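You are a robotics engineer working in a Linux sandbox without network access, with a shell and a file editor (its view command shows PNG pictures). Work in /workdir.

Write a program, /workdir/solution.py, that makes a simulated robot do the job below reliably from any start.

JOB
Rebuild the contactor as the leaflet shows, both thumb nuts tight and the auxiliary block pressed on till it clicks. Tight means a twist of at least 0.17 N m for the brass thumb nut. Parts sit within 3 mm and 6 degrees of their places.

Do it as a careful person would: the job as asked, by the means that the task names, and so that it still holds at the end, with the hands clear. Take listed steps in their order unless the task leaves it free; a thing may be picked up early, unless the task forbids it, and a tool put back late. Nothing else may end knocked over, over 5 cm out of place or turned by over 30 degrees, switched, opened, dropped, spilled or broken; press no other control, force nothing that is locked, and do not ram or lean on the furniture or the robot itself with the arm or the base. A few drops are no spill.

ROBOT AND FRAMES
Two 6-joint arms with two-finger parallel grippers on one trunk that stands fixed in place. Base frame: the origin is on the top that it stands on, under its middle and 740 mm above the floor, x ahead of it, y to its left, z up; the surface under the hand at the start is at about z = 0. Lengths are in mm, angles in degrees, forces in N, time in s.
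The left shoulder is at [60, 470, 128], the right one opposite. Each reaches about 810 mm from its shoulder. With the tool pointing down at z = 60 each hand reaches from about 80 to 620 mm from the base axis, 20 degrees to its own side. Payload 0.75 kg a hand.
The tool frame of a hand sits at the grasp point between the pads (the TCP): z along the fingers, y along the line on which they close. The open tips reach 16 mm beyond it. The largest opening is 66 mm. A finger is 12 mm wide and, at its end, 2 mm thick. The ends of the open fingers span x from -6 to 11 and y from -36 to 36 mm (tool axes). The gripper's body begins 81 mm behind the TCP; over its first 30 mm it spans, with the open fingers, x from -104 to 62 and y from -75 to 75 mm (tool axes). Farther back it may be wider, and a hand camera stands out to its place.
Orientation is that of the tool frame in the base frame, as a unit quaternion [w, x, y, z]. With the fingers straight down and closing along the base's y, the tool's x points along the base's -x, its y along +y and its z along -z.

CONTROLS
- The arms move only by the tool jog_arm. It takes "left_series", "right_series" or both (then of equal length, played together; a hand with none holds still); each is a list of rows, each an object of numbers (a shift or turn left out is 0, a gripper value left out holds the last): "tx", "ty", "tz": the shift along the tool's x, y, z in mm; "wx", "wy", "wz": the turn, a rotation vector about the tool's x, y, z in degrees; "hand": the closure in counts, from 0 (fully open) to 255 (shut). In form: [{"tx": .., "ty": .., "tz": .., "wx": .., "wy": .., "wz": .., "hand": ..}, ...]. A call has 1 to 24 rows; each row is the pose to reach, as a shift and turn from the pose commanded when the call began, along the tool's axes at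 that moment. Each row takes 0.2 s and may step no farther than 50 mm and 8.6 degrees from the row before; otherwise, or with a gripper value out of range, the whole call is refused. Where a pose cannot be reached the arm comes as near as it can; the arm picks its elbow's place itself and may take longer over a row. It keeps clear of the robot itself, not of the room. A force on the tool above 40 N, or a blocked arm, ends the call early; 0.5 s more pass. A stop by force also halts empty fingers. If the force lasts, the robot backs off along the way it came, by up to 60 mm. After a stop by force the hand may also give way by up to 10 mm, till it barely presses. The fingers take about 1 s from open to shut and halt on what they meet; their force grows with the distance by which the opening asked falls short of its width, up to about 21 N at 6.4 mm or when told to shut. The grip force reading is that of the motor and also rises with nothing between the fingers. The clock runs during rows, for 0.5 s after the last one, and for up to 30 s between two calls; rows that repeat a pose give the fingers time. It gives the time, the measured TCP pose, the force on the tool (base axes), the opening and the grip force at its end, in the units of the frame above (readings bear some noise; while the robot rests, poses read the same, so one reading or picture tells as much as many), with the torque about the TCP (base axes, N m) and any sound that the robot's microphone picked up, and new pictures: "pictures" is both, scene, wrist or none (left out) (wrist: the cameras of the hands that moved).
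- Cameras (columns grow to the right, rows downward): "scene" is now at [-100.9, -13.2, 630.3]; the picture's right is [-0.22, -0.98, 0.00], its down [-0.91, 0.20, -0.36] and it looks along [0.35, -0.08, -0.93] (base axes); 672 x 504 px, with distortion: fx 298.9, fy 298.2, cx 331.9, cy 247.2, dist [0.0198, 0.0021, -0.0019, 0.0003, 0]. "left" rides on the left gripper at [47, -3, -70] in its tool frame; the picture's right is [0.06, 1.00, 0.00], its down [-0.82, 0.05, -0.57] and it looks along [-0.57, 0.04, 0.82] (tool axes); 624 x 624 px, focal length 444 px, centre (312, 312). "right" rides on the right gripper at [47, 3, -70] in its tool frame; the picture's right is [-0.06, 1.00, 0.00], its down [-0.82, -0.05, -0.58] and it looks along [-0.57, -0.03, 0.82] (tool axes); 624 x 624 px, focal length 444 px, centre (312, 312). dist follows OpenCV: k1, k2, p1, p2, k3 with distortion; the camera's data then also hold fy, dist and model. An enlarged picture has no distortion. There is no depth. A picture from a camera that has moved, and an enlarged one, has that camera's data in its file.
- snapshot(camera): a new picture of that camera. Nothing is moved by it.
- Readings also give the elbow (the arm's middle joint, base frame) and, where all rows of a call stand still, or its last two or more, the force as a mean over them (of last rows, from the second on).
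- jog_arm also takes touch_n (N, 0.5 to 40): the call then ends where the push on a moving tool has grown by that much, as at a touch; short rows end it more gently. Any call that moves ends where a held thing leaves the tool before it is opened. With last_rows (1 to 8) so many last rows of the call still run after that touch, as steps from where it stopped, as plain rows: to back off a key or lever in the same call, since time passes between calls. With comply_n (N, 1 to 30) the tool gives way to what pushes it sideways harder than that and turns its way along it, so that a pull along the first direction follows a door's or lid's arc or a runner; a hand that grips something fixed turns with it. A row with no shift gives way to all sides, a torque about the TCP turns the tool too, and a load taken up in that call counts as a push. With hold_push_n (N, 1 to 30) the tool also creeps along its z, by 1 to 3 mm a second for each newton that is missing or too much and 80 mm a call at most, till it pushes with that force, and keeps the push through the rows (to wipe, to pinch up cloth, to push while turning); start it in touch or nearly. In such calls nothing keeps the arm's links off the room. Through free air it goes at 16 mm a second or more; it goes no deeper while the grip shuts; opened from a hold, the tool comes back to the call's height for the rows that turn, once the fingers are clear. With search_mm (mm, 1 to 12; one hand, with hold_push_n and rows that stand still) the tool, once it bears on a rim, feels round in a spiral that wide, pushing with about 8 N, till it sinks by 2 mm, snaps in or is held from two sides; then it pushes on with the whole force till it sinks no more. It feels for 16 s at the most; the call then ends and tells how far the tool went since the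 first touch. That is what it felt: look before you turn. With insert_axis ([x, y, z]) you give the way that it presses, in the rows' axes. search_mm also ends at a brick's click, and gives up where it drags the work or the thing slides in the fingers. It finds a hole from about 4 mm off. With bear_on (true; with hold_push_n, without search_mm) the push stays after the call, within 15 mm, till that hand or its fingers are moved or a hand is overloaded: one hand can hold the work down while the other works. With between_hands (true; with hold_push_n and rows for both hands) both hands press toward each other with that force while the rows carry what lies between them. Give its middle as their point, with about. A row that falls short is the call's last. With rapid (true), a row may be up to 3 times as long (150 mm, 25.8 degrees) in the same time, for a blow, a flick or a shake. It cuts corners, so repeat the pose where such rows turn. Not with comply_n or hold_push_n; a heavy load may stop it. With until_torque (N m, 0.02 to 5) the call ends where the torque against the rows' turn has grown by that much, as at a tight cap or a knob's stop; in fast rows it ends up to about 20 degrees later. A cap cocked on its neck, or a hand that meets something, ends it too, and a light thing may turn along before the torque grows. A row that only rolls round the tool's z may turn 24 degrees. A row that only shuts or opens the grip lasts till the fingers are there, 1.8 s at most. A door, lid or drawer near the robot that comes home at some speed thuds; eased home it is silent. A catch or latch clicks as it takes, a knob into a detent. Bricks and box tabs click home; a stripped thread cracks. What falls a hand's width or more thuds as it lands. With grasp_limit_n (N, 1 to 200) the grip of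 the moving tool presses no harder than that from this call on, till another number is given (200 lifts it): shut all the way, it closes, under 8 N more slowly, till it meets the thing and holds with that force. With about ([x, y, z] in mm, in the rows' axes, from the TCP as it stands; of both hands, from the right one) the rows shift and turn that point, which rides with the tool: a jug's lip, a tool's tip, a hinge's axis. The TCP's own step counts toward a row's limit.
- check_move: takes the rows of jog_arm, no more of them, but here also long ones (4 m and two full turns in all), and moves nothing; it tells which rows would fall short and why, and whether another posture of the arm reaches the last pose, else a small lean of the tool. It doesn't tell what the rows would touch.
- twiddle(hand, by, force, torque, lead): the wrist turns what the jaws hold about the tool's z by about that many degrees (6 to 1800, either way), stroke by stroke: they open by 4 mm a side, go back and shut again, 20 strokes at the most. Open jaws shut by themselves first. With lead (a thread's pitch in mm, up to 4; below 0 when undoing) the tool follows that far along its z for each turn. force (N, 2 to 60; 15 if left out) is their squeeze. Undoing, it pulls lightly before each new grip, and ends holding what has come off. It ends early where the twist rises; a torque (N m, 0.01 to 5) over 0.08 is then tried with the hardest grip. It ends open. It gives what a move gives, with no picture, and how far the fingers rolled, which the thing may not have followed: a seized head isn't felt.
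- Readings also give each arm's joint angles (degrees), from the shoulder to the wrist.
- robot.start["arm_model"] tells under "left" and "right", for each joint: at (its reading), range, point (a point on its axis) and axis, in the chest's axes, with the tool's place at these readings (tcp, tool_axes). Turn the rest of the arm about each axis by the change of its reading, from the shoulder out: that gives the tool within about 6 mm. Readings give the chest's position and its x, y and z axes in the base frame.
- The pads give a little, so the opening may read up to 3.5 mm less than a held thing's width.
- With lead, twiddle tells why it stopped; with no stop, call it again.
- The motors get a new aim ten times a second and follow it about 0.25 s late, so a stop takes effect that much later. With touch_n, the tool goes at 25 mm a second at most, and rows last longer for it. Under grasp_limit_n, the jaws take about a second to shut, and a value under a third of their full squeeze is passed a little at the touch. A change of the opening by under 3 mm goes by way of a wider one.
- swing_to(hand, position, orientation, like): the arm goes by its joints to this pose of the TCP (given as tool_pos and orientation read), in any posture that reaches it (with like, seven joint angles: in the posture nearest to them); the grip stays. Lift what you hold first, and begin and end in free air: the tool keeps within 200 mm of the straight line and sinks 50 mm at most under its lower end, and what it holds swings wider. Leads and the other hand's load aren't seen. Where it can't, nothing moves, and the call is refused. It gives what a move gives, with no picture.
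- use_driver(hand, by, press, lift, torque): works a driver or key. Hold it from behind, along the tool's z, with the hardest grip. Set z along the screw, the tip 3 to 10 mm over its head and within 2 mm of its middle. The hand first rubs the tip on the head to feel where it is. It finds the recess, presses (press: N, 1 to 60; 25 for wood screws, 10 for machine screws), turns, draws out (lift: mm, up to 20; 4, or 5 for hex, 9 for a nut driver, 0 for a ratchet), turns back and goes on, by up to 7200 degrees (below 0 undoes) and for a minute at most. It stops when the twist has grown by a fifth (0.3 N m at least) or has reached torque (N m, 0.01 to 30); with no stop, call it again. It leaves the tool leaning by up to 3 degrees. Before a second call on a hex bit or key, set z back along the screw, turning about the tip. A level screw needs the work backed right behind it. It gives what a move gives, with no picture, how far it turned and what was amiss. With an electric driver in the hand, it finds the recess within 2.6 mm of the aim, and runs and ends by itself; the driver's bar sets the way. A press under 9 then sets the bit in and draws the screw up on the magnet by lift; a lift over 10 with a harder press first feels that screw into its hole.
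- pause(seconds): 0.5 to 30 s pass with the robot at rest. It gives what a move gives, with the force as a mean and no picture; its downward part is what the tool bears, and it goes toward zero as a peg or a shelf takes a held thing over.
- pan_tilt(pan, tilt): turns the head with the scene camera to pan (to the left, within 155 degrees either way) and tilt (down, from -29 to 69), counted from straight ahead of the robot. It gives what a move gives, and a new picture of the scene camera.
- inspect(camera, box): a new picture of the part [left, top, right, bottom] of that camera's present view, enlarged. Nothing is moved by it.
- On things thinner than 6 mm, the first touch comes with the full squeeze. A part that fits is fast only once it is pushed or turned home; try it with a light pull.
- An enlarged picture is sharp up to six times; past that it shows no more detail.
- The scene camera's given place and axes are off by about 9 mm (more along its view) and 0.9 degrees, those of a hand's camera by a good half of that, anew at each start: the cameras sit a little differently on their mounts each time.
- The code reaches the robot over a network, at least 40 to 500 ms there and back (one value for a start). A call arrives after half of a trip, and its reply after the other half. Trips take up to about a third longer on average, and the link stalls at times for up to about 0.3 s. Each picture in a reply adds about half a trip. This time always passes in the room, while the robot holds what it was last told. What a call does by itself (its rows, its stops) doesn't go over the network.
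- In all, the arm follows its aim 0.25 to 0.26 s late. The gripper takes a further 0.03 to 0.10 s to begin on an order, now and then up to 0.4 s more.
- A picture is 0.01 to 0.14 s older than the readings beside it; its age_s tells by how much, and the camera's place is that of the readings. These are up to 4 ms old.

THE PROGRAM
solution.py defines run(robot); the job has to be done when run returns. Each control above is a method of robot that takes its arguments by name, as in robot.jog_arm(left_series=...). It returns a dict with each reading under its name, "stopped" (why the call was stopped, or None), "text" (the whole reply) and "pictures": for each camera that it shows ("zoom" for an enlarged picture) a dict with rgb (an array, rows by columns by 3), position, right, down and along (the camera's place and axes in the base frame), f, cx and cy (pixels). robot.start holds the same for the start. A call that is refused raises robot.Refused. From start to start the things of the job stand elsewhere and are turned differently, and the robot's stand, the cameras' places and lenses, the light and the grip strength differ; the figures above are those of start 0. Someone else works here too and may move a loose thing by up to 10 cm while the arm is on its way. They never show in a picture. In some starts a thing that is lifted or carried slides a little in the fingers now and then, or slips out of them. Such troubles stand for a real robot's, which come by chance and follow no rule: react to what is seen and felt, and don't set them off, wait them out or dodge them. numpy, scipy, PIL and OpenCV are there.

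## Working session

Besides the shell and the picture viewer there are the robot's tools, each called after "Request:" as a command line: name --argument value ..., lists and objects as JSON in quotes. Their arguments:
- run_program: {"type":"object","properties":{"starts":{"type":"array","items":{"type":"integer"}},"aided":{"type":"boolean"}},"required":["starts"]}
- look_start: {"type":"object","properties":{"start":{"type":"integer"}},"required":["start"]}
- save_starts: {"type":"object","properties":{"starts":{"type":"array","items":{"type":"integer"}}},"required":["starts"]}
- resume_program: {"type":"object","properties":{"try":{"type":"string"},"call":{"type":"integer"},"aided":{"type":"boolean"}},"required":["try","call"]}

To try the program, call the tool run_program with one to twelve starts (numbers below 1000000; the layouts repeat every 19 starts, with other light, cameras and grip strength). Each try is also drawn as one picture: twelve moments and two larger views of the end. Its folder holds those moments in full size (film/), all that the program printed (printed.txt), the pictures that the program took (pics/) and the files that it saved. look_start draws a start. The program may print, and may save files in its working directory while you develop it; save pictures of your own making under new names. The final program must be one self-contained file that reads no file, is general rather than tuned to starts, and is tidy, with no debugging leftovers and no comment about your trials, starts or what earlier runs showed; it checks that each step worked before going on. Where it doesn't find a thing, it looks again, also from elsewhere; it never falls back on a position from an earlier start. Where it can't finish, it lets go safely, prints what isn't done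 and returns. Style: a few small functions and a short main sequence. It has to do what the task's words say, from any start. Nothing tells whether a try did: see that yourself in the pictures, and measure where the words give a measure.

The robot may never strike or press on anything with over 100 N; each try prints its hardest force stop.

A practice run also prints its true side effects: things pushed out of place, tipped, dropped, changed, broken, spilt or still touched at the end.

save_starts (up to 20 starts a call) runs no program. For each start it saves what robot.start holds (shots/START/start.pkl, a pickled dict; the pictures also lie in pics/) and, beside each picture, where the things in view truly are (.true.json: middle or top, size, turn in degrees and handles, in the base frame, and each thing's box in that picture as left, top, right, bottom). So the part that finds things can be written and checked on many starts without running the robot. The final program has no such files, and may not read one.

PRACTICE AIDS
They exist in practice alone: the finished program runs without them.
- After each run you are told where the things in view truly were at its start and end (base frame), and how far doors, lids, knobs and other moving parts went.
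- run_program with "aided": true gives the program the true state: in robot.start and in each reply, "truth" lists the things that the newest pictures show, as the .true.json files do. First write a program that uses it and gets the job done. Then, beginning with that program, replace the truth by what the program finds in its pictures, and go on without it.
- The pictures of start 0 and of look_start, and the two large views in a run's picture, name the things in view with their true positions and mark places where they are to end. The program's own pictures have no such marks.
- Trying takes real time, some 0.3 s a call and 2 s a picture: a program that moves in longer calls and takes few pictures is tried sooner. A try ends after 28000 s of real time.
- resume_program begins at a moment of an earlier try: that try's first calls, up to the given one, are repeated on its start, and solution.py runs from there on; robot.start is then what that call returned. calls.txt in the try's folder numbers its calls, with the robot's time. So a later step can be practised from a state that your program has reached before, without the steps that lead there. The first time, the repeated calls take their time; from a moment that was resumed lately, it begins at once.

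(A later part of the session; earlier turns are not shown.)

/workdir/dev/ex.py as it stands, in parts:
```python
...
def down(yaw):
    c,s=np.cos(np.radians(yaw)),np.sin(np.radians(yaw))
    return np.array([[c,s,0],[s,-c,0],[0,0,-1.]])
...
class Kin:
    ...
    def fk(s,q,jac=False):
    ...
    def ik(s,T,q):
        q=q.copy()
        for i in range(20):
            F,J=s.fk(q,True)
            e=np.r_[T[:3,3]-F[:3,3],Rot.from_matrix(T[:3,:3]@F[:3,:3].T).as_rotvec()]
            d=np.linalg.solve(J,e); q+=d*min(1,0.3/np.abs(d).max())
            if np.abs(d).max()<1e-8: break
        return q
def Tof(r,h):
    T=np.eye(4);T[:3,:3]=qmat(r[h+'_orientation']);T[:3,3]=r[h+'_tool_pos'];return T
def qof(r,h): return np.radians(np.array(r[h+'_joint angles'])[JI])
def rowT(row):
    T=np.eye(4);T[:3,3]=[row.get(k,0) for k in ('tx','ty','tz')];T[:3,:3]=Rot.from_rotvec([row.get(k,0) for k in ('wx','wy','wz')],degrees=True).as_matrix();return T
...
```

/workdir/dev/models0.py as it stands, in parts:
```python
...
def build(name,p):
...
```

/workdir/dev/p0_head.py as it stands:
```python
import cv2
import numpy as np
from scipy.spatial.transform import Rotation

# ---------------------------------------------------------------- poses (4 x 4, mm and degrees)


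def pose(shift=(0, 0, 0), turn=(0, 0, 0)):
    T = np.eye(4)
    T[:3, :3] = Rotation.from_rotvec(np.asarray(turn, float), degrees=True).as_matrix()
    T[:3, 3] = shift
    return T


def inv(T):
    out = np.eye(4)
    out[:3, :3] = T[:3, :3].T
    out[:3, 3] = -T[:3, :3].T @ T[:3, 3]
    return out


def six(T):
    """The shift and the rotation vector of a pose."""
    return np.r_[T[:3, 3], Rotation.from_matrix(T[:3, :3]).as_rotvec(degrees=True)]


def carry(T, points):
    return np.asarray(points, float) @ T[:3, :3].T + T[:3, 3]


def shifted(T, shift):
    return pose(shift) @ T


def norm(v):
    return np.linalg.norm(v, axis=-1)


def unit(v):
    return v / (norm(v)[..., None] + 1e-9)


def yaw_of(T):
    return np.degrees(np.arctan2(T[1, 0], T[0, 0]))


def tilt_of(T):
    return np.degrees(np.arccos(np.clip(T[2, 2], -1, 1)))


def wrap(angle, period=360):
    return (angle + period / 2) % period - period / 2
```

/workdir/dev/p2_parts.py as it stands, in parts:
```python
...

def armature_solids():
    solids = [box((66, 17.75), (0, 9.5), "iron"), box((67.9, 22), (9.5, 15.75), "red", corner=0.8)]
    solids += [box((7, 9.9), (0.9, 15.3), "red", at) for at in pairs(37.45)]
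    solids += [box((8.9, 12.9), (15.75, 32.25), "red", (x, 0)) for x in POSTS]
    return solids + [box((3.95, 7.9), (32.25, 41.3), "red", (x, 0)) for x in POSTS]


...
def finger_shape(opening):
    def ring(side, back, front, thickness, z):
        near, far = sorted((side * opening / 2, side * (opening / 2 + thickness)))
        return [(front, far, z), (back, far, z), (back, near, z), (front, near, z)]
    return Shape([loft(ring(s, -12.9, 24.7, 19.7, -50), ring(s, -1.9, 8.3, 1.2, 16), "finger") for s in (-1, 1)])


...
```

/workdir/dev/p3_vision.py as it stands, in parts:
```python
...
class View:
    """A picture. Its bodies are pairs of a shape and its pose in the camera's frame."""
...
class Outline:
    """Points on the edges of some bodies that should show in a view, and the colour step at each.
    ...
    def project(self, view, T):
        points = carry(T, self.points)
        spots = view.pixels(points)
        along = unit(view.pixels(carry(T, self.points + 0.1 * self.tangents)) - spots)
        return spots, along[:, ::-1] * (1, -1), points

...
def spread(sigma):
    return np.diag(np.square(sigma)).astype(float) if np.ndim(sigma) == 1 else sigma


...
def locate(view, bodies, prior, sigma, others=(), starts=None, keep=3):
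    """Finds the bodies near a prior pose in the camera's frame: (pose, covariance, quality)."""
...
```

```bash
cd /workdir; cat runs/007_start1/printed.txt
```

```text
left goto [162.  39. 260.] err [ 1.   1.3 -5. ] [ 1.1 -0.6  0.6] [-1.5, 6.5, -4.7] None
left goto [142.  19. 170.] err [ 2.1 -4.   5.6] [-0.9 -0.2 -0.6] [0.1, -1.6, 2.0] None
left goto [142.  19. 170.] err [ 0.6 -0.2 -2.4] [ 0.3 -0.  -0. ] [-0.2, -0.8, 0.3] None
zero
  j1 0.0 0.0 0.0 0.0 0.0 0.0 0.0 0.0 0.0 0.0 0.0 0.0 0.0 0.0
  j2 0.0 0.1 0.1 0.1 0.1 0.1 0.1 0.1 0.2 0.2 0.2 0.2 0.2 0.2
  j3 0.0 0.0 0.0 0.0 0.0 0.0 0.0 0.0 0.0 0.0 0.0 0.0 0.0 0.0
  j4 0.0 0.0 0.0 0.0 0.0 0.0 0.0 0.0 0.0 0.0 0.0 0.0 0.0 0.0
j2 steps
  j1 0.0 0.0 0.0 0.0 0.1 0.3 0.3 0.8 0.8 0.8 0.9 0.9 1.2 1.6 1.6 1.6 1.6 1.6 1.6 1.6 1.6 1.6 1.6 1.6 1.6 1.2 1.1 1.1
  j2 0.0 0.1 0.1 0.1 0.2 0.2 0.3 0.4 0.4 0.4 0.4 0.4 0.5 0.5 0.5 0.5 0.5 0.5 0.5 0.5 0.4 0.4 0.4 0.4 0.4 0.4 0.4 0.4
  j3 0.0 0.0 0.0 0.0 0.0 0.0 0.0 0.0 0.0 0.0 0.0 0.0 0.0 0.0 0.0 0.1 0.1 0.1 0.2 0.2 0.1 0.1 0.0 0.0 0.0 0.2 0.1 0.1
  j4 0.0 -0.2 0.0 -0.1 -0.1 -0.1 -0.4 0.1 0.0 -0.2 -0.2 -0.3 -0.4 -0.1 0.0 0.0 0.0 0.1 -0.1 0.0 0.0 0.2 -0.1 0.0 0.2 0.0 0.0 0.2
j2 slow
  j1 0.0 0.0 0.0 0.0 0.2 0.6 1.0 1.1 1.1 1.1 1.1 0.5 0.2 -0.2
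  j2 0.0 0.0 0.1 0.1 0.1 0.1 0.2 0.2 0.1 0.1 0.1 0.1 0.1 0.1
  j3 0.0 0.0 0.1 0.1 0.1 0.1 0.1 0.1 0.0 0.0 -0.1 -0.1 0.1 0.0
  j4 0.0 -0.1 0.1 -0.1 0.0 -0.2 -0.2 0.4 -0.1 0.4 0.2 -0.1 0.2 0.2
j2 tiny
  j1 0.0 0.0 0.0 0.0 -0.1 -0.1 -0.1 -0.1 -0.1 -0.1 -0.1 -0.2 -0.2 -0.2
  j2 0.0 -0.1 -0.1 -0.1 -0.1 -0.1 -0.1 -0.1 -0.1 -0.1 -0.1 -0.1 -0.2 -0.2
  j3 0.0 0.0 0.0 -0.1 -0.1 -0.1 -0.1 -0.1 -0.1 -0.1 -0.1 -0.1 -0.1 -0.1
  j4 0.0 0.0 0.0 0.0 0.0 0.0 0.0 0.0 0.0 0.0 0.0 0.0 0.0 0.0
j5 steps
  j1 0.0 0.0 0.0 0.0 -0.1 -0.1 -0.1 -0.1 -0.1 -0.1 -0.1 -0.2 -0.2 -0.2 -0.2 -0.2 -0.2 -0.2 -0.2 -0.2 -0.2 -0.2 -0.3 -0.3 -0.3 -0.3 -0.3 -0.3
  j2 0.0 0.0 0.1 0.1 0.1 0.1 0.1 0.2 0.2 0.2 0.2 0.2 0.2 0.2 0.2 0.1 0.1 0.2 0.2 0.2 0.2 0.1 0.1 0.2 0.1 0.1 0.1 0.1
  j3 0.0 0.0 0.0 0.0 0.0 0.1 0.1 0.1 0.1 0.1 0.1 0.1 0.1 -0.1 -0.1 -0.1 0.0 0.1 0.1 0.1 0.1 0.1 -0.1 0.0 0.1 0.1 0.1 0.2
  j4 0.0 0.0 -0.1 -0.1 -0.1 0.2 0.2 0.2 0.3 0.9 0.9 0.9 0.8 1.3 1.3 1.3 0.7 0.6 0.6 0.6 0.6 0.6 0.4 0.3 0.3 0.3 0.3 -0.3
left goto [142.  19. 170.] err [ 3.  -0.1 -1.7] [0.1 0.1 0.2] [1.4, -6.4, 2.1] None
left goto [142.  19. 170.] err [-0.2 -0.2  0. ] [-0.1 -0.2 -0.2] [1.2, -5.7, 0.0] None
zero
  j1 0.0 0.0 0.0 0.0 0.0 -0.1 -0.1 -0.1 -0.1 -0.1 -0.1 -0.1 -0.2 -0.2
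  j2 0.0 0.0 0.0 0.0 0.0 0.1 0.1 0.1 0.1 0.1 0.1 0.1 0.2 0.2
  j3 0.0 0.0 0.0 0.0 0.0 0.0 0.0 0.0 0.0 0.0 0.0 0.0 0.0 0.0
  j4 0.0 0.0 0.0 0.0 0.0 0.0 0.0 0.0 0.0 0.0 0.0 0.0 0.0 0.0
j2 steps
  j1 0.0 0.0 0.0 0.0 0.0 0.0 0.0 0.0 0.1 0.2 0.5 0.7 0.7 0.9 0.9 1.0 1.0 1.0 1.0 0.9 0.9 0.9 0.9 0.9 0.9 0.5 0.4 0.3
  j2 0.0 0.0 0.0 0.0 0.0 0.0 0.0 0.0 0.0 0.1 0.1 0.1 0.1 0.1 0.1 0.1 0.1 0.1 0.1 0.1 0.1 0.1 0.1 0.1 0.1 0.1 0.1 0.1
  j3 0.0 0.0 0.0 0.0 0.0 0.0 0.0 0.0 0.0 0.0 0.0 0.1 0.1 0.1 0.1 0.1 0.1 0.1 0.1 0.2 0.2 -0.1 0.0 0.1 0.1 0.0 -0.1 -0.1
  j4 0.0 0.1 0.0 0.4 0.4 0.2 0.2 0.2 0.3 0.1 0.0 0.2 0.0 0.2 0.2 0.3 0.0 0.2 0.4 0.4 0.4 0.5 0.3 0.3 0.5 0.1 0.1 0.1
j2 slow
  j1 0.0 0.0 0.0 0.2 0.6 1.2 1.7 1.8 1.7 1.7 1.2 0.9 0.4 0.2
  j2 0.0 0.0 0.0 0.0 0.0 0.0 0.0 -0.1 -0.1 -0.1 -0.1 -0.1 -0.1 -0.1
  j3 0.0 0.0 0.1 0.1 0.1 0.1 0.1 0.2 -0.1 0.1 -0.1 0.1 -0.1 0.1
  j4 0.0 0.1 0.1 0.2 0.1 0.2 0.3 0.2 0.1 0.4 0.2 0.3 0.1 0.2
j2 tiny
  j1 0.0 -0.1 -0.1 -0.1 -0.1 -0.1 -0.1 -0.3 -0.3 -0.3 -0.3 -0.3 -0.3 -0.3
  j2 0.0 0.0 0.0 0.0 0.0 0.0 0.0 0.0 0.0 0.0 0.0 0.0 -0.1 -0.1
  j3 0.0 0.0 0.0 0.0 0.0 0.0 0.0 0.0 0.0 0.0 0.0 0.0 0.0 0.0
  j4 0.0 0.0 0.0 0.0 0.0 0.0 0.0 0.0 0.0 0.0 0.0 0.0 0.0 0.0
j5 steps
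  j1 0.0 0.0 0.0 0.0 0.0 0.0 0.0 0.0 -0.1 -0.1 -0.1 -0.1 -0.1 -0.1 -0.1 -0.1 -0.1 -0.1 -0.1 -0.1 -0.2 -0.2 -0.2 -0.2 -0.2 -0.2 -0.2 -0.2
  j2 0.0 0.0 0.0 0.1 0.1 0.1 0.1 0.1 0.1 0.1 0.1 0.0 0.0 0.0 0.0 0.0 0.0 0.0 0.0 0.0 0.0 0.0 0.0 0.0 0.0 0.0 0.0 0.1
  j3 0.0 0.0 0.0 0.0 0.1 0.1 0.1 0.1 -0.1 -0.2 -0.1 -0.1 -0.1 -0.1 -0.1 -0.1 -0.1 -0.1 -0.1 0.0 0.0 0.1 0.1 0.1 -0.1 -0.2 -0.2 -0.1
  j4 0.0 0.0 0.0 0.0 0.4 0.4 0.4 0.4 0.5 0.7 1.1 1.2 1.2 1.2 1.2 1.2 1.2 1.2 1.2 0.5 0.4 0.4 0.4 0.4 0.1 0.0 0.0 -0.3
```

```bash
cd /workdir; cat > /tmp/t.py <<'EOF'
import sys; sys.path.insert(0,'/workdir/dev')
from ex import *
np.set_printoptions(suppress=True,linewidth=200,precision=2)
L=pickle.load(open(sys.argv[1]+'/log.pkl','rb'))
K=Kin(L[0][2],'left'); T=Tof(L[0][2],'left'); C=T.copy(); C[:3,:3]=down(180)
for i,(n,kw,r) in enumerate(L[1:]):
    if n=='jog_arm' and 'left_series' in kw: C=C@rowT(kw['left_series'][-1])
    q=qof(r,'left'); qc=K.ik(C,q); F,J=K.fk(q,True); J=J.copy(); J[:3]/=1000
    if i==3: q0=q;c0=qc
    if int(sys.argv[2])<=i<int(sys.argv[3]): print(i,'t %.2f'%r['time'],'c',np.degrees(qc-c0).round(1),'q',np.degrees(q-q0).round(1),'tau',-J.T@np.r_[r['left_contact_force'],r['left_moment']],r['left_tool_pos'])
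print(r['text'])
EOF
python3 /tmp/t.py runs/007_start1 12 46 | sed 's/  */ /g; s/-0\. /0 /g; s/0\. /0 /g';python3 /tmp/t.py runs/007_start1 73 92 | sed 's/  */ /g; s/-0\. /0 /g; s/0\. /0 /g' | head -19
```

```text
12 t 14.60 c [0 0 0 0 0 -0.] q [0 0 0.2 0 0 0 ] tau [-0.04 0.57 0.53 -0.01 0.16 0.04] [141.8, 19.4, 166.5]
13 t 15.30 c [0 0 0 0 0 -0.] q [0 0 0.2 0 0 0 ] tau [ 0.17 0.11 0.04 0.1 -0.01 0.03] [141.7, 19.4, 166.4]
14 t 16.10 c [0 0 0 0 0 -0.] q [0 0 0.2 0 0 0 ] tau [-0.01 0.41 0.23 0.06 0 0.07] [141.4, 19.6, 166.4]
15 t 16.90 c [0 0 0 0 0 -0.] q [0 0 0.2 0 0 0 ] tau [ 0.4 -0.17 -0.11 0.25 0.01 0.07] [141.3, 19.6, 166.3]
16 t 17.70 c [0 0 0 0 0 -0.] q [0 0 0.2 0 0 0 ] tau [0.06 0.18 0.21 0.03 0.12 0.01] [141.2, 19.7, 166.2]
17 t 18.50 c [0 0.2 0 0 0 0 ] q [0.1 0 0.2 0 0 0 ] tau [0.08 0.42 0.71 0.06 0.31 0.04] [141.2, 19.7, 166.2]
18 t 19.30 c [0 0.3 0 0 0 0 ] q [ 0.1 0 0.3 0 -0.2 0 ] tau [0.21 0.95 1.2 0.14 0.43 0.05] [141.7, 19.1, 165.7]
19 t 20.10 c [0 0.5 0 0 0 0 ] q [0.1 0 0.3 0 0 0 ] tau [0.32 0.08 0.09 0.2 0.03 0.04] [141.2, 19.9, 165.6]
20 t 20.90 c [0 0.6 0 0 0 0 ] q [ 0.1 0 0.3 0 -0.1 0 ] tau [-0.02 0.95 0.96 0.03 0.23 0.04] [141.2, 19.6, 165.5]
21 t 21.70 c [0 0.8 0 0 0 0 ] q [ 0.1 0.1 0.4 0 -0.1 0 ] tau [ 0.23 0.66 0.37 0.16 -0.08 0.06] [141.2, 19.6, 164.2]
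22 t 22.50 c [0 0.9 0 0 0 0 ] q [ 0.1 0.3 0.4 0 -0.1 0 ] tau [ 0.28 0.21 0.11 0.14 -0.04 0.05] [141.3, 19.3, 163.2]
23 t 23.40 c [0 1.1 0 0 0 0 ] q [ 0.1 0.3 0.5 0 -0.4 0 ] tau [-0.27 0.47 0.46 -0.13 0.09 0.02] [141.1, 19.2, 161.9]
24 t 24.10 c [0 1.2 0 0 0 0 ] q [0.1 0.8 0.6 0 0.1 0 ] tau [ 0.37 0.39 -0.7 0.11 -0.73 0.04] [140.9, 20.5, 158.2]
25 t 24.90 c [0 1.4 0 0 0 0 ] q [0.1 0.8 0.6 0 0 0 ] tau [-0.08 0.62 0.1 0.01 -0.28 0.08] [140.9, 20.3, 158.1]
26 t 25.70 c [0 1.5 0 0 0 0 ] q [ 0.1 0.8 0.6 0 -0.2 0 ] tau [-0.13 0.76 0.35 -0.01 -0.18 0.07] [141.0, 19.9, 157.7]
27 t 26.50 c [0 1.7 0 0 0 0 ] q [ 0.1 0.9 0.6 0 -0.2 0 ] tau [-0.16 0.88 0.59 -0.05 -0.01 0.01] [141.0, 19.8, 156.8]
28 t 27.30 c [0 1.8 0 0 0 0 ] q [ 0.1 0.9 0.6 0 -0.3 0 ] tau [ 0.26 0.89 0.88 0.13 0.22 0 ] [141.1, 19.6, 156.6]
29 t 28.10 c [0 2. 0 0 0 -0.] q [ 0.1 1.2 0.7 0 -0.4 0 ] tau [-0.1 0.52 0.02 0.02 -0.21 0.03] [140.9, 19.4, 154.3]
30 t 28.90 c [0 2.1 0 0 0 0 ] q [ 0.1 1.6 0.7 0 -0.1 0 ] tau [-0.26 0.05 -0.41 -0.08 -0.38 0.03] [140.9, 20.1, 151.1]
31 t 29.70 c [0 2. 0 0 0 -0.] q [0.1 1.6 0.7 0 0 0 ] tau [-0.01 -0.32 -1.46 0.09 -0.96 0.06] [140.8, 20.6, 150.6]
32 t 30.60 c [0 1.8 0 0 0 0 ] q [0.1 1.6 0.7 0.1 0 0 ] tau [ 0.19 0.01 -0.2 0.12 -0.2 0.01] [140.5, 20.5, 150.6]
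33 t 31.40 c [0 1.7 0 0 0 0 ] q [0.1 1.6 0.7 0.1 0 0 ] tau [-0.02 -0.59 -0.96 0.05 -0.43 0.03] [140.5, 20.4, 150.7]
34 t 32.10 c [0 1.5 0 0 0 0 ] q [0.1 1.6 0.7 0.1 0.1 0 ] tau [-0.03 0.07 -0.41 -0.03 -0.32 0 ] [140.4, 20.6, 150.7]
35 t 33.00 c [0 1.4 0 0 0 0 ] q [ 0.1 1.6 0.7 0.2 -0.1 0 ] tau [ 0.21 -0.28 0.09 0.13 0.17 -0.03] [140.0, 19.9, 150.9]
36 t 33.80 c [0 1.2 0 0 0 0 ] q [0.1 1.6 0.7 0.2 0 0 ] tau [ 0.57 -0.22 -0.04 0.3 0.13 0.01] [139.9, 20.2, 151.0]
37 t 34.50 c [0 1.1 0 0 0 0 ] q [0.1 1.6 0.6 0.1 0 0 ] tau [ 0.16 -0.23 0.31 0.02 0.4 0.02] [140.4, 20.3, 151.1]
38 t 35.30 c [0 0.9 0 0 0 0 ] q [0.1 1.6 0.6 0.1 0.2 0 ] tau [ 0.21 -0.48 -0.13 0.08 0.21 0.02] [140.4, 20.6, 151.0]
39 t 36.10 c [0 0.8 0 0 0 0 ] q [ 0.1 1.6 0.6 0 -0.1 0.1] tau [ 0.21 -0.27 0.83 0.09 0.75 0.05] [140.6, 19.9, 151.2]
40 t 36.90 c [0 0.6 0 0 0 0 ] q [0.2 1.6 0.6 0 0 0.1] tau [ 0.25 -0.17 0.5 0.06 0.54 0.02] [140.5, 20.2, 151.4]
41 t 37.70 c [0 0.5 0 0 0 0 ] q [0.2 1.6 0.6 0 0.2 0.1] tau [ 0.23 -1.07 0.19 0.02 0.77 -0.04] [140.4, 20.8, 151.6]
42 t 38.50 c [0 0.3 0 0 0 0 ] q [0.2 1.2 0.6 0.2 0 0.1] tau [-0.05 -0.24 0.7 0 0.65 0 ] [139.8, 20.3, 154.2]
43 t 39.30 c [0 0.2 0 0 0 0 ] q [0.2 1.1 0.6 0.1 0 0.1] tau [-0.14 -0.88 0.08 -0.11 0.57 0.03] [140.2, 20.2, 155.5]
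44 t 40.20 c [0 0 0 0 0 -0.] q [0.2 1.1 0.6 0.1 0.2 0.1] tau [ 0.39 -1.15 -0.34 0.11 0.39 0 ] [139.8, 20.9, 155.7]
45 t 42.00 c [0 0.4 0 0 0 0 ] q [ 0.2 1. 0.6 0.1 -0.1 0.1] tau [ 0.12 -0.27 0.69 0.03 0.64 0.05] [140.0, 19.5, 156.1]
time: 194.0
left_tool_pos: [139.7, 19.8, 172.4]
left_orientation: [0.088, 0.578, 0.809, -0.061]
left_contact_force: [1.1, -3.6, 0.8]
left_moment: [0.06, -0.03, -0.03]
left_width: 66.1
left_finger_force: 0.1
left_joint angles: [81.0, 11.6, 0.0, 86.6, -2.4, 69.8, 10.4]
left_elbow: [79.4, 355.0, 406.9]
right_tool_pos: [395.0, -470.0, 202.7]
right_orientation: [-0.01, 0.002, 1.0, 0.0]
right_contact_force: [0.1, -0.5, -0.5]
right_moment: [-0.05, 0.01, -0.01]
right_width: 65.9
right_finger_force: 0.1
right_joint angles: [0.0, -3.6, 0.0, 99.1, 0.0, 85.7, 0.2]
right_elbow: [100.4, -469.3, 429.6]
left joints allow a turn about the tool's z of: [180.0, -160.0]
chest position: [0.2, -0.0, 128.0]
chest axes: [[1.0, 0.0, 0.0], [0.0, 1.0, 0.0], [0.0, 0.0, 1.0]]
head pan, tilt: [3.0, 63.5]
73 t 77.30 c [0 0 0 0 0.1 0 ] q [0.3 0.6 0.5 0 0.2 0.2] tau [-0.08 -0.06 0.41 -0.03 0.36 0.03] [139.2, 20.8, 159.5]
74 t 78.10 c [0 0 0 0 0.2 0 ] q [0.3 0.6 0.5 0 0.2 0.2] tau [ 0.05 0.11 1.1 -0.02 0.8 -0.02] [139.2, 20.8, 159.6]
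75 t 78.90 c [0 0 0 0 0.3 0 ] q [0.3 0.6 0.6 0 0.1 0.2] tau [-0.12 -0.31 1.7 -0.08 1.49 0 ] [139.2, 20.6, 159.6]
76 t 79.70 c [0 0 0 0 0.4 0 ] q [0.3 0.6 0.6 0 0.1 0.2] tau [0.08 0.18 1.78 0.02 1.29 0.02] [139.2, 20.7, 159.6]
77 t 80.50 c [0 0 0 0 0.5 0 ] q [0.3 0.5 0.6 0 0.1 0.2] tau [0.35 0.12 1.72 0.17 1.27 0.03] [139.2, 20.8, 159.6]
78 t 81.30 c [0 0 0 0 0.6 0 ] q [0.3 0.5 0.6 0.1 0.4 0.2] tau [ 0.32 -0.2 0.33 0.21 0.44 0 ] [138.9, 21.8, 159.9]
79 t 82.10 c [0 0 0 0 0.7 0 ] q [0.3 0.5 0.6 0.1 0.4 0.2] tau [ 0.19 -0.02 1.41 0.11 1.13 0 ] [138.8, 21.9, 160.0]
80 t 83.00 c [0 0 0 0 0.8 0 ] q [0.3 0.5 0.7 0.1 0.4 0.2] tau [0.2 0.36 1.38 0.12 0.93 0.03] [138.8, 22.0, 160.0]
81 t 83.80 c [0 0 0 0 0.9 0 ] q [0.3 0.5 0.7 0.1 0.5 0.2] tau [-0.09 -0.1 0.68 0.01 0.66 0 ] [138.8, 22.3, 160.1]
82 t 84.60 c [0 0 0 0 1. -0.] q [0.3 0.5 0.7 0.1 1.1 0.2] tau [-0.44 -0.78 -0.4 -0.15 0.13 0 ] [138.3, 24.2, 160.4]
83 t 85.40 c [0 0 0 0 1.1 0 ] q [0.3 0.5 0.7 0.1 1.1 0.2] tau [-0.33 -0.3 0.1 -0.08 0.21 0.05] [138.3, 24.2, 160.5]
84 t 86.20 c [0 0 0 0 1.2 0 ] q [0.3 0.4 0.7 0.1 1.1 0.2] tau [-0.27 0.01 1.23 -0.09 0.91 -0.04] [138.3, 24.2, 160.6]
85 t 87.00 c [0 0 0 0 1.3 0 ] q [0.3 0.4 0.7 0.1 1. 0.2] tau [ 0.02 -0.26 0.83 0.06 0.75 -0.03] [138.3, 24.2, 160.6]
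86 t 87.80 c [0 0 0 0 1.4 0 ] q [ 0.3 0.4 0.7 -0.1 1.5 0.2] tau [-0.1 -0.71 -0.38 -0.06 0.12 0.04] [138.7, 25.7, 160.5]
87 t 88.50 c [0 0 0 0 1.3 0 ] q [ 0.3 0.4 0.7 -0.1 1.5 0.2] tau [ 0.43 -0.58 -0.17 0.11 0.19 -0.03] [138.7, 25.7, 160.6]
88 t 89.30 c [0 0 0 0 1.2 0 ] q [ 0.3 0.4 0.6 -0.1 1.5 0.2] tau [-0.18 -0.02 -0.5 -0.1 -0.39 0.02] [138.7, 25.6, 160.8]
89 t 90.10 c [0 0 0 0 1.1 0 ] q [0.3 0.4 0.6 0 0.9 0.2] tau [0.06 0.04 1.21 0.04 0.9 0.01] [138.8, 23.8, 160.9]
90 t 90.90 c [0 0 0 0 1. -0.] q [0.3 0.4 0.7 0.1 0.8 0.2] tau [-0.04 0.24 1.39 -0.01 0.95 0.01] [138.7, 23.4, 160.9]
91 t 91.70 c [0 0 0 0 0.9 0 ] q [0.3 0.4 0.7 0.1 0.8 0.2] tau [-0.02 -0.51 0.53 0.01 0.68 -0.03] [138.7, 23.4, 160.9]
```

```bash
cd /workdir; python3 - <<'EOF'
s=open('dev/p0_head.py').read()
s=s.replace('''def shifted(T, shift):''','''def adjoint(T):
    """Takes a small shift and turn from a frame at T over to the frame that T is given in."""
    R, out = T[:3, :3], np.zeros((6, 6))
    out[:3, :3] = out[3:, 3:] = R
    out[:3, 3:] = np.radians(np.cross(T[:3, 3], R.T).T)
    return out


def shifted(T, shift):''')
open('dev/p0_head.py','w').write(s)
EOF
cat > dev/p4_arm.py <<'EOF'

# ---------------------------------------------------------------- an arm and its camera

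FULL_OPENING = 66
DRAG = np.array([0.28, 0.6, 0.3, 0.12, 0.1, 0.25])  # how far each joint trails its command, in degrees
ROW_KEYS = ("tx", "ty", "tz", "wx", "wy", "wz")


class Trouble(Exception):
    pass


class Arm:
    """One arm. Its poses are true ones: the readings, set right by what its camera has seen."""

    def __init__(self, robot, side):
        self.robot, self.side = robot, side
        model = robot.start["arm_model"][side]
        self.joints = [k for k, (low, high) in enumerate(model["range"]) if high > low]
        self.zero = np.array(model["at"])[self.joints]
        self.axes = unit(np.array(model["axis"]))[self.joints]
        self.points = np.array(model["point"])[self.joints] + robot.start["chest position"]
        self.tool = pose(np.add(model["tcp"], robot.start["chest position"]))
        self.tool[:3, :3] = Rotation.from_matrix(np.transpose(model["tool_axes"])).as_matrix()
        self.errors = np.zeros(9)  # of the six joints' readings and of the shoulder's place
        self.doubt = spread([0.7, 0.8, 0.8, 3, 3, 4, 8, 8, 2])
        self.rest = np.eye(4)  # what the errors left unexplained at the last look
        self.slack = np.zeros(6)
        self.load = None  # the part in the fingers
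        self.read(robot.start)
        self.mount = self.find_mount(View(robot.start["pictures"][side]))

    def chain(self, q):
        """The tool's pose at these joint angles, and its motion along its own axes for a degree of each."""
        T, motions = np.eye(4), []
        turns = Rotation.from_rotvec(self.axes * (q - self.zero)[:, None], degrees=True).as_matrix()
        for axis, point, R in zip(self.axes, self.points, turns):
            motions.append((T[:3, :3] @ axis, carry(T, point)))
            T = T @ np.block([[R, (point - R @ point)[:, None]], [np.zeros(3), 1]])
        T = T @ self.tool
        axes, points = np.transpose(motions, (1, 0, 2))
        return T, np.hstack([np.radians(np.cross(axes, T[:3, 3] - points)) @ T[:3, :3], axes @ T[:3, :3]]).T

    def solve(self, T, q):
        for _ in range(30):
            now, jac = self.chain(q)
            step = np.linalg.solve(jac, six(inv(now) @ T))
            q = q + step / max(1, abs(step).max() / 20)
            if abs(step).max() < 1e-3:
                break
        return q

    def pose_at(self, q):
        return shifted(self.chain(q + self.errors[:6])[0], self.errors[6:]) @ self.rest

    def angles_for(self, T, q):
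        return self.solve(shifted(T @ inv(self.rest), -self.errors[6:]), q + self.errors[:6]) - self.errors[:6]

    @property
    def pose(self):
        return self.pose_at(self.q)

    def read(self, reply):
        w, x, y, z = reply[self.side + "_orientation"]
        told = pose(reply[self.side + "_tool_pos"], Rotation.from_quat([x, y, z, w]).as_rotvec(degrees=True))
        self.q = self.solve(told, np.array(reply[self.side + "_joint angles"])[self.joints])
        self.opening, self.force = reply[self.side + "_width"], np.array(reply[self.side + "_contact_force"])
        self.reply = reply
        return reply

    def find_mount(self, view):
        """The camera's true pose on the tool, from where it sees the fingers."""
        told = inv(view.told) @ self.pose
        starts = [shifted(told, (0, 0, z)) for z in (-8, -4, 0, 4, 8)]
        fingers = [(finger_shape(self.opening), np.eye(4))]
        return inv(locate(view, fingers, told, [4, 4, 4, 0.5, 0.5, 0.5], starts=starts)[0])

    def jog(self, rows, **options):
        return self.read(self.robot.jog_arm(**{self.side + "_series": rows}, **options))

    def follow(self, path, slack, **options):
        """Runs through joint angles, with the commands leading them by slack."""
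        before, start = self.q, self.chain(self.q + self.slack)[0]
        rows = [dict(zip(ROW_KEYS, six(inv(start) @ self.chain(q + slack)[0]).tolist())) for q in path]
        reply = self.jog(rows, **options)
        moved, behind = self.q - before, path[-1] + slack - self.q
        self.slack = np.where(abs(moved) > 0.5, np.sign(moved) * DRAG, np.clip(behind, -1.3 * DRAG, 1.3 * DRAG))
        return reply

    def move(self, goal, speed=120, **options):
        """Goes straight to a pose, at about this many mm a second."""
        start, first, last = self.pose, self.q, self.angles_for(goal, self.nearest_roll(goal))
        count = int(np.ceil(1.4 * max(norm(goal[:3, 3] - start[:3, 3]) / (0.2 * speed), abs(last - first).max() / 6.5,
                                      norm(six(inv(start) @ goal)[3:]) / 6.5, 0.5)))
        path = []
        for t in np.arange(1, count + 1) / count:
            t -= 0.05 * np.sin(2 * np.pi * t)
            q = first + t * (last - first)
            T = self.pose_at(q)
            T[:3, 3] = start[:3, 3] + t * (goal[:3, 3] - start[:3, 3])
            path.append(self.angles_for(T, q))
        for k in range(0, count, 24):
            part = path[k:k + 24]
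            ending = part[-1] - (part[-3] if len(part) > 6 else self.q)
            reply = self.follow(part, np.where(abs(ending) > 0.04, np.sign(ending) * DRAG, self.slack), **options)
            if reply["stopped"]:
                break
        return reply

    def nearest_roll(self, goal):
        """The present joint angles, with the arm and the wrist turned toward a pose."""
        q, shoulder = self.q.copy(), self.points[0]
        for joint, angle in ((0, lambda T: yaw_to(shoulder, T[:3, 3])), (5, yaw_of)):
            now, jac = self.chain(q)
            q[joint] = wrap(q[joint] + wrap(angle(goal) - angle(now)) * np.sign(now[2, :3] @ jac[3:, joint]))
        return q

    def settle(self, goal, within, height=2.0, tries=6):
        """Goes to a pose and corrects till the tool rests within so many mm of it sideways."""
        for _ in range(tries):
            if self.move(goal)["stopped"]:
                raise Trouble(f"the {self.side} arm was stopped: {self.reply['stopped']}")
            miss = self.pose[:3, 3] - goal[:3, 3]
            if norm(miss[:2]) < within and abs(miss[2]) < height:
                break

    def grip(self, opening):
        closure = float(np.clip(255 * (1 - opening / FULL_OPENING), 0, 255))
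        return self.jog([dict(hand=closure)] * 2)

    def look(self):
        """A picture, with the camera's pose (eye) and what the hand itself hides."""
        view = View(self.jog([dict(tx=0)], pictures="wrist")["pictures"][self.side])
        view.eye, view.doubt = self.pose @ self.mount, self.camera_doubt()
        view.fingers = [(finger_shape(self.opening), inv(self.mount))]
        return view

    def sensitivity(self):
        T, jac = self.chain(self.q + self.errors[:6])
        return np.hstack([jac, np.vstack([T[:3, :3].T, np.zeros((3, 3))])])

    def camera_doubt(self):
        jac, over = self.sensitivity(), adjoint(inv(self.mount))
        return over @ (jac @ self.doubt @ jac.T + spread([1.2, 1.2, 1.2, 0.3, 0.3, 0.3])) @ over.T

    def learn(self, measured, noise):
        """Takes in the tool's true pose, as a picture showed it."""
        self.rest, jac = np.eye(4), self.sensitivity()
        noise = noise + spread([0.5, 0.5, 0.5, 0.15, 0.15, 0.15])
        gain = self.doubt @ jac.T @ np.linalg.inv(jac @ self.doubt @ jac.T + noise)
        self.errors += gain @ six(inv(self.pose) @ measured)
        self.doubt -= gain @ jac @ self.doubt
        self.rest = inv(self.pose) @ measured
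EOF
cat >> dev/p0_head.py <<'EOF'
EOF
python3 - <<'EOF'
s=open('/workdir/dev/p0_head.py').read()
s=s.replace('''def tilt_of(T):''','''def yaw_to(start, end):
    return np.degrees(np.arctan2(end[1] - start[1], end[0] - start[0]))


def tilt_of(T):''')
open('/workdir/dev/p0_head.py','w').write(s)
EOF
python3 - <<'EOF'
import pickle,numpy as np
for i in range(19):
    s=pickle.load(open(f'/workdir/shots/{i}/start.pkl','rb'))
    print(i,s['left_tool_pos'],s['right_tool_pos'],s['chest position'],s['chest axes'][0],s['arm_model']['left']['point'][0],s['head pan, tilt'],round(s['pictures']['left']['f']),round(s['pictures']['scene']['f']))
print(s.keys(), s['pictures']['scene'].keys(), s['pictures']['left'].keys())
EOF
```

```text
0 [326.9, 133.5, 227.2] [297.3, -191.5, 264.7] [0.0, -0.0, 127.8] [1.0, 0.0004, 0.0] [60.0, 470.0, -48.0] [-12.6, 68.8] 444 299
1 [323.6, 356.9, 311.8] [394.9, -470.1, 202.5] [0.2, -0.0, 128.0] [1.0, 0.0, 0.0] [60.0, 470.0, -48.0] [3.0, 63.5] 444 283
2 [293.7, 401.7, 280.1] [394.7, -470.4, 201.7] [-0.0, -0.0, 128.0] [1.0, 0.0, 0.0] [60.0, 470.0, -48.0] [12.9, 68.5] 444 284
3 [295.8, 424.5, 301.9] [394.6, -470.1, 202.1] [0.1, 0.1, 128.0] [1.0, 0.0, 0.0] [60.0, 470.0, -48.0] [11.2, 68.6] 444 324
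4 [287.3, 13.9, 225.3] [324.6, -263.9, 228.8] [-0.1, 0.1, 128.1] [1.0, -0.0002, 0.0] [60.0, 470.0, -48.0] [5.7, 68.8] 444 264
5 [288.5, 361.7, 315.1] [394.7, -469.7, 201.9] [0.0, 0.0, 128.0] [1.0, 0.0, 0.0] [60.0, 470.0, -48.0] [1.5, 64.3] 444 330
6 [346.2, 67.5, 226.3] [374.7, -247.5, 228.7] [0.0, 0.0, 128.1] [1.0, -0.0002, 0.0] [60.0, 470.0, -48.0] [6.0, 67.7] 444 319
7 [335.3, 410.9, 282.3] [394.6, -470.5, 201.9] [-0.1, 0.0, 128.0] [1.0, 0.0, 0.0] [60.0, 470.0, -48.0] [-9.3, 68.8] 444 290
8 [376.4, 393.3, 258.7] [394.7, -470.3, 202.1] [-0.2, 0.1, 128.0] [1.0, 0.0, 0.0] [60.0, 470.0, -48.0] [6.8, 68.8] 444 317
9 [348.5, 440.9, 327.5] [394.8, -469.9, 202.2] [0.1, 0.1, 128.1] [1.0, 0.0, 0.0] [60.0, 470.0, -48.0] [0.7, 60.1] 444 316
10 [346.8, 66.0, 249.5] [309.8, -170.6, 254.8] [0.1, 0.3, 128.0] [1.0, 0.0004, 0.0] [60.0, 470.0, -48.0] [-7.0, 68.4] 444 356
11 [326.2, 475.8, 262.8] [394.4, -469.2, 201.7] [0.1, 0.0, 128.0] [1.0, 0.0, 0.0] [60.0, 470.0, -48.0] [-1.8, 68.8] 444 326
12 [361.5, 465.6, 314.8] [394.4, -469.9, 202.1] [0.1, 0.0, 127.9] [1.0, 0.0, 0.0] [60.0, 470.0, -48.0] [-4.9, 68.8] 444 263
13 [317.2, 477.5, 350.1] [394.7, -468.9, 202.2] [0.1, -0.1, 127.9] [1.0, 0.0, 0.0] [60.0, 470.0, -48.0] [6.6, 68.8] 444 300
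14 [259.2, 378.3, 315.7] [394.6, -469.7, 201.8] [0.1, -0.0, 128.0] [1.0, 0.0, 0.0] [60.0, 470.0, -48.0] [3.3, 68.8] 444 313
15 [329.5, 482.0, 303.9] [394.8, -469.3, 202.3] [0.1, -0.1, 127.9] [1.0, 0.0, 0.0] [60.0, 470.0, -48.0] [5.1, 61.9] 444 262
16 [268.8, 377.9, 340.4] [394.7, -469.4, 202.1] [0.1, -0.0, 127.7] [1.0, 0.0, 0.0] [60.0, 470.0, -48.0] [3.7, 68.6] 444 354
17 [335.9, 397.0, 309.8] [394.4, -470.4, 201.7] [0.1, 0.0, 127.9] [1.0, 0.0, 0.0] [60.0, 470.0, -48.0] [10.9, 63.0] 444 344
18 [335.2, 109.6, 226.9] [308.3, -174.5, 290.4] [-0.1, 0.1, 127.8] [1.0, 0.0004, 0.0] [60.0, 470.0, -48.0] [-16.5, 67.6] 444 343
dict_keys(['stopped', 'text', 'time', 'left_tool_pos', 'left_orientation', 'left_contact_force', 'left_moment', 'left_width', 'left_finger_force', 'left_joint angles', 'left_elbow', 'right_tool_pos', 'right_orientation', 'right_contact_force', 'right_moment', 'right_width', 'right_finger_force', 'right_joint angles', 'right_elbow', 'chest position', 'chest axes', 'head pan, tilt', 'pictures', 'arm_model']) dict_keys(['position', 'right', 'down', 'along', 'f', 'cx', 'cy', 'fy', 'dist', 'model', 'age_s', 'rgb']) dict_keys(['position', 'right', 'down', 'along', 'f', 'cx', 'cy', 'age_s', 'rgb'])
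```

```bash
cd /workdir; cat > dev/p6_job.py <<'EOF'

# ---------------------------------------------------------------- picking and fitting

# How a part is held: the TCP's height over its foot, its width between the pads, the hand's turn and lean.
GRIPS = dict(core=(38, 13.9, 90, 0), coil=(26, 48, 0, 15), armature=(34, 12.9, 0, 0), deck=(18.5, 55.6, 0, 0),
             bridge=(18, 33.9, 0, 0), hood=(24, 43, 0, 0), nut=(20.5, 23.4, 0, 0), block=(26, 41.4, 0, 0))
# Where it goes: the part that guides it, its height over that one's foot, and how far it slides on.
SEATS = dict(core=("base", 13, 6.5), coil=("core", 12, 24), armature=("base", 50, 19), deck=("base", 69.9, 43.1),
             bridge=("armature", 32.25, 9.05), hood=("base", 79.75, 33.25), nut=("base", 101, 12),
             block=("hood", 21.1, 6.6))
CLEAR = 128  # a height above the studs


class Part:
    def __init__(self, kind, T):
        self.kind, self.shape, self.pose = kind, SHAPES[kind], T


def level(T):
    return pose(T[:3, 3], (0, 0, yaw_of(T)))


def raised(T, height):
    return shifted(T, (0, 0, height))


def hold_of(kind):
    """The tool's pose in the frame of a part that it holds."""
    height, _, turn, lean = GRIPS[kind]
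    return pose((0, 0, height), (0, 0, turn)) @ pose(turn=(180, 0, 0)) @ pose(turn=(0, lean, 0)) @ pose((-1, 0, 0))


class Job:
    def __init__(self, robot):
        self.robot = robot
        self.arms = [Arm(robot, side) for side in ("left", "right")]
        self.base, self.loose, self.fitted = None, [], []

    def home(self, arm):
        side = np.sign(arm.points[0, 1])
        return pose((190, 260 * side, 200), (0, 0, 90 * side)) @ pose(turn=(180, 0, 0))

    def facing(self, arm, T, kind):
        """The pose, or the same turned by half, whichever suits the arm better."""
        ways = [T, T @ pose(turn=(0, 0, 180))]
        wanted = yaw_to(T[:3, 3], arm.points[0]) if not GRIPS[kind][2] else 180
        return min(ways, key=lambda way: abs(wrap(yaw_of(way @ hold_of(kind)) - wanted)))

    def bodies(self, view, parts):
        return [(part.shape, inv(view.eye) @ part.pose) for part in parts]

    def find(self, view, parts, sigma, others):
        """Fits parts that belong together; gives the first one's pose in the camera's frame, its covariance and the quality."""
        prior = inv(view.eye) @ parts[0].pose
        over = adjoint(inv(prior))
        doubt = spread(sigma) + over @ view.doubt @ over.T
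        group = [(part.shape, inv(parts[0].pose) @ part.pose) for part in parts]
        turns = np.sqrt(doubt[5, 5]) * np.array([-1, 0, 1]) if doubt[5, 5] > 4 else [0]
        starts = [prior @ pose(turn=(0, 0, turn)) for turn in turns]
        return locate(view, group, prior, doubt, view.fingers + others, starts)

    def see_contactor(self, arm, view, held=()):
        T, cov, quality = self.find(view, [self.base] + self.fitted, [0.01] * 6, list(held))
        if quality > 0.4:
            over = adjoint(arm.mount @ T)
            arm.learn(self.base.pose @ inv(arm.mount @ T), over @ cov @ over.T)
            view.eye, view.doubt = arm.pose @ arm.mount, spread([0.3, 0.3, 0.3, 0.1, 0.1, 0.1])
        return quality

    def see_held(self, arm, view, part, sigma):
        prior = inv(arm.mount) @ arm.load
        T, _, quality = locate(view, [(part.shape, np.eye(4))], prior, sigma, view.fingers)
        if quality > 0.3:
            arm.load = arm.mount @ T
        return quality

    def get_bearings(self, arm):
        """Looks at the contactor from a few sides, which shows how far the arm's readings are off."""
        T = self.facing(arm, self.base.pose, "deck")
        for shift, turn in (((25, 0, 185), 0), ((-10, 40, 165), 20), ((10, -40, 150), -20)):
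            arm.move(T @ pose(shift, (0, 0, turn)) @ pose(turn=(180, 0, 0)), 150)
            self.see_contactor(arm, arm.look())

    def see_loose(self, arm, part, sigma):
        view = arm.look()
        others = self.bodies(view, [other for other in self.loose if other is not part])
        T, _, quality = self.find(view, [part], sigma, others)
        part.pose = level(view.eye @ T)
        return quality

    def pick(self, arm, part):
        hold, width = hold_of(part.kind), GRIPS[part.kind][1]
        part.pose = self.facing(arm, part.pose, part.kind)
        arm.grip(FULL_OPENING)
        arm.move(raised(part.pose @ hold, 100), 150)
        arm.move(raised(part.pose @ hold, 55))
        self.see_loose(arm, part, [2, 2, 0.5, 0.2, 0.2, 2])
        arm.settle(raised(part.pose @ hold, 26), 2)
        self.see_loose(arm, part, [0.5, 0.5, 0.5, 0.2, 0.2, 1])
        arm.grip(width + 14)
        arm.settle(raised(part.pose @ hold, 18), 1.2)
        arm.settle(raised(part.pose @ hold, 0.5), 1.0, 1.0)
        arm.load = inv(arm.pose) @ part.pose
        arm.grip(0)
        arm.load[1, 3] = 0
        arm.move(raised(arm.pose, 40), 60)
        self.see_held(arm, arm.look(), part, [1.5, 1.5, 1.5, 1.5, 1.5, 1.5])
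        self.loose.remove(part)

    def seat_of(self, arm, kind, along):
        guide, height, _ = SEATS[kind]
        guide = next(part for part in [self.base] + self.fitted if part.kind == guide)
        seat = guide.pose @ pose((along * np.sign(guide.pose[:3, 0] @ self.base.pose[:3, 0]), 0, height))
        return self.facing(arm, seat, kind)

    def check_aim(self, arm, part):
        view = arm.look()
        self.see_held(arm, view, part, [1, 1, 1, 1, 1, 1])
        self.see_contactor(arm, view, [(part.shape, inv(arm.mount) @ arm.load)])

    def place(self, arm, part, along):
        seat, slide = self.seat_of(arm, part.kind, along), SEATS[part.kind][2]

        def at(height):
            return raised(seat, height) @ inv(arm.load)

        def height():
            return (inv(seat) @ arm.pose @ arm.load)[2, 3]

        top = CLEAR - seat[2, 3]
        arm.move(raised(arm.pose, max(at(top + 10)[2, 3] - arm.pose[2, 3], 0)))
        arm.move(at(top + 10))
        arm.settle(at(top), 2)
        self.check_aim(arm, part)
        for stop in np.linspace(top, slide + 5, int(np.ceil((top - slide - 5) / 25)) + 1):
            arm.settle(at(stop), 1)
        self.check_aim(arm, part)
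        for attempt in range(10):
            arm.settle(at(slide + 4), 0.35, tries=8)
            note("hover", inv(seat) @ arm.pose @ arm.load)
            arm.move(at(slide - 5), 10)
            note("peck", inv(seat) @ arm.pose @ arm.load, arm.force)
            if height() < slide - 2.5:
                break
            self.check_aim(arm, part)
            note("seen", inv(seat) @ arm.pose @ arm.load)
        for _ in range(3):
            arm.move(at(-4), 20)
            note("down", inv(seat) @ arm.pose @ arm.load, arm.force)
            if height() < 1.5:
                break
        self.check_aim(arm, part)
        note("seen", inv(seat) @ arm.pose @ arm.load)
        part.pose = arm.pose @ arm.load
        arm.grip(GRIPS[part.kind][1] + 10)
        arm.load = None
        arm.move(raised(arm.pose, 25), 40)
        arm.move(raised(arm.pose, max(CLEAR + 25 - arm.pose[2, 3], 20)), 80)
        arm.grip(FULL_OPENING)
        view = arm.look()
        self.see_contactor(arm, view, self.bodies(view, [part]))
        T, _, quality = self.find(view, [part], [1, 1, 2, 1, 1, 1], self.bodies(view, [self.base] + self.fitted))
        part.pose = view.eye @ T
        note("seated", inv(seat) @ part.pose, quality)
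        self.fitted.append(part)
EOF
cat > dev/hooks.py <<'EOF'

# ======================= development hooks
import pickle as _pk, os as _os, time as _time, sys as _sys
np.set_printoptions(suppress=True,linewidth=200,precision=2)
_N=[0]; _LOG=[]; _PIC=[0]
def note(label,*a):
    print('%4d'%_N[0],label,*[six(x) if getattr(x,'shape',None)==(4,4) else (round(x,2) if isinstance(x,float) else x) for x in a])
class _Spy:
    def __init__(s,r): s._r=r; s.start=r.start; s.Refused=r.Refused
    def __getattr__(s,n):
        f=getattr(s._r,n)
        def g(**kw):
            r=f(**kw); _N[0]+=1
            _LOG.append((n,kw,{k:v for k,v in r.items() if k not in('pictures','truth')}))
            if r.get('stopped'): note('STOPPED',n,r['stopped'])
            if 'sound' in r['text'].lower() or 'heard' in r['text'].lower(): note('SOUND',[l for l in r['text'].split('\n') if 'sound' in l.lower() or 'heard' in l.lower()])
            return r
        return g
_locate=locate
_KIND={id(s):k for k,s in SHAPES.items()}
def locate(view,bodies,prior,sigma,others=(),starts=None,keep=3):
    t0=_time.process_time()
    T,cov,q=_locate(view,bodies,prior,sigma,others,starts,keep)
    name=_KIND.get(id(bodies[0][0]),'fingers')
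    if _SAVE:
        _os.makedirs('fits',exist_ok=True); _PIC[0]+=1
        if not hasattr(view,'_im'): view._im=cv2.resize((255*(view.rgb/255.)**.75).astype(np.uint8),None,fx=1.5,fy=1.5,interpolation=cv2.INTER_CUBIC); view._k=0; view._n=_N[0]
        ol=Outline(view,bodies,T,others,4)
        if len(ol.points):
            for p in (ol.project(view,T)[0]+.5)*1.5-.5: cv2.circle(view._im,(int(p[0]*16),int(p[1]*16)),12,[(0,255,255),(255,0,255),(255,255,0)][view._k%3],-1,cv2.LINE_AA,4)
        cv2.putText(view._im,'%d %s %.2f'%(view._n,name,q),(5,20+22*view._k),0,.7,(255,255,0),2); view._k+=1
        cv2.imwrite('fits/%04d%s.jpg'%(view._n,'' if _N[0] else '_%d'%_PIC[0]),view._im[...,::-1])
        _pk.dump(dict(n=view._n,name=name,bodies=[(_KIND.get(id(s)),a) for s,a in bodies],prior=prior,sigma=sigma,others=[(_KIND.get(id(s)) or s.corners,a) for s,a in others],starts=starts,T=T,q=q),open('fits/%04d_%d.pkl'%(view._n,view._k),'wb'))
    note('   fit',name,q,inv(prior)@T,'sd',np.sqrt(cov.diagonal()),'%.1fs'%(_time.process_time()-t0))
    return T,cov,q
_SAVE=True
def _truth_parts(truth):
    out=[]
    for t in truth:
        for key,kind in (('base','base'),('core','core'),('coil','coil'),('armature','armature'),('deck','deck'),('hood','hood'),('bridge','bridge'),('nut','nut'),('auxiliary','block')):
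            if key in t['name']: out.append(Part(kind,pose(t['centre'][:2]+[t['foot_top_z'][0]],(0,0,t['yaw']))))
    return out
def _checkpoint(job,label):
    st=dict(arms=[{k:v for k,v in a.__dict__.items() if k not in('robot','reply')} for a in job.arms],n=_N[0],
            **{k:(v if k not in('base','loose','fitted') else None) for k,v in job.__dict__.items() if k not in('robot','arms')})
    pk=lambda p:{k:v for k,v in p.__dict__.items() if k!='shape'}
    st['base']=pk(job.base); st['loose']=[pk(p) for p in job.loose]; st['fitted']=[pk(p) for p in job.fitted]
    _pk.dump(st,open('cp_%04d.pkl'%_N[0],'wb')); note('CHECKPOINT',label)
def _restore(robot,path):
    st=_pk.load(open(path,'rb')); job=Job.__new__(Job); job.robot=robot; job.arms=[]; _N[0]=st.pop('n')
    for d in st.pop('arms'):
        a=Arm.__new__(Arm); a.__dict__.update(d); a.robot=robot; job.arms.append(a)
    def up(d):
        p=Part(d['kind'],d['pose']); p.__dict__.update(d); return p
    job.__dict__.update(st); job.base=up(st['base']); job.loose=[up(d) for d in st['loose']]; job.fitted=[up(d) for d in st['fitted']]
    return job
EOF
cat > dev/main_dev.py <<'EOF'
def run(robot):
    robot=_Spy(robot)
    try:
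        if RESUME: job=_restore(robot,RESUME)
        else:
            job=Job(robot); parts=_truth_parts(robot.start['truth'])
            job.base=[p for p in parts if p.kind=='base'][0]; job.loose=[p for p in parts if p.kind!='base']
            for arm in job.arms:
                T=arm.pose; T[0,3]=220; T[2,3]=max(T[2,3],240); arm.move(T,150); arm.move(job.home(arm),150)
            for arm in job.arms:
                job.get_bearings(arm); arm.move(job.home(arm),150); note('errors',arm.errors,arm.rest)
            _checkpoint(job,'bearings')
        steps=[('core',0),('coil',0),('armature',0),('deck',0),('bridge',-22),('bridge',0),('bridge',22),('hood',0)]
        for kind,along in steps[len(job.fitted):UPTO]:
            part=[p for p in job.loose if p.kind==kind][0]; arm=job.arms[int(part.pose[1,3]<0)]
            note('=====',kind)
            job.pick(arm,part); note('held',arm.opening,arm.load@hold_of(kind)); job.place(arm,part,along); arm.move(job.home(arm),150)
            _checkpoint(job,kind)
    finally:
        _pk.dump(_LOG,open('log.pkl','wb'))
EOF
cat > build.sh <<'EOF'
#!/bin/bash
# usage: build.sh [main file] [python lines...]
cd /workdir; M=${1:-dev/main_dev.py}; shift
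( cat dev/p[0-9]_*.py dev/hooks.py; echo "RESUME=None; UPTO=99"; for l in "$@"; do echo "$l"; done; cat $M ) > solution.py
python3 -m py_compile solution.py
EOF
chmod +x build.sh; ./build.sh dev/main_dev.py UPTO=3
```

```text
(no output)
```

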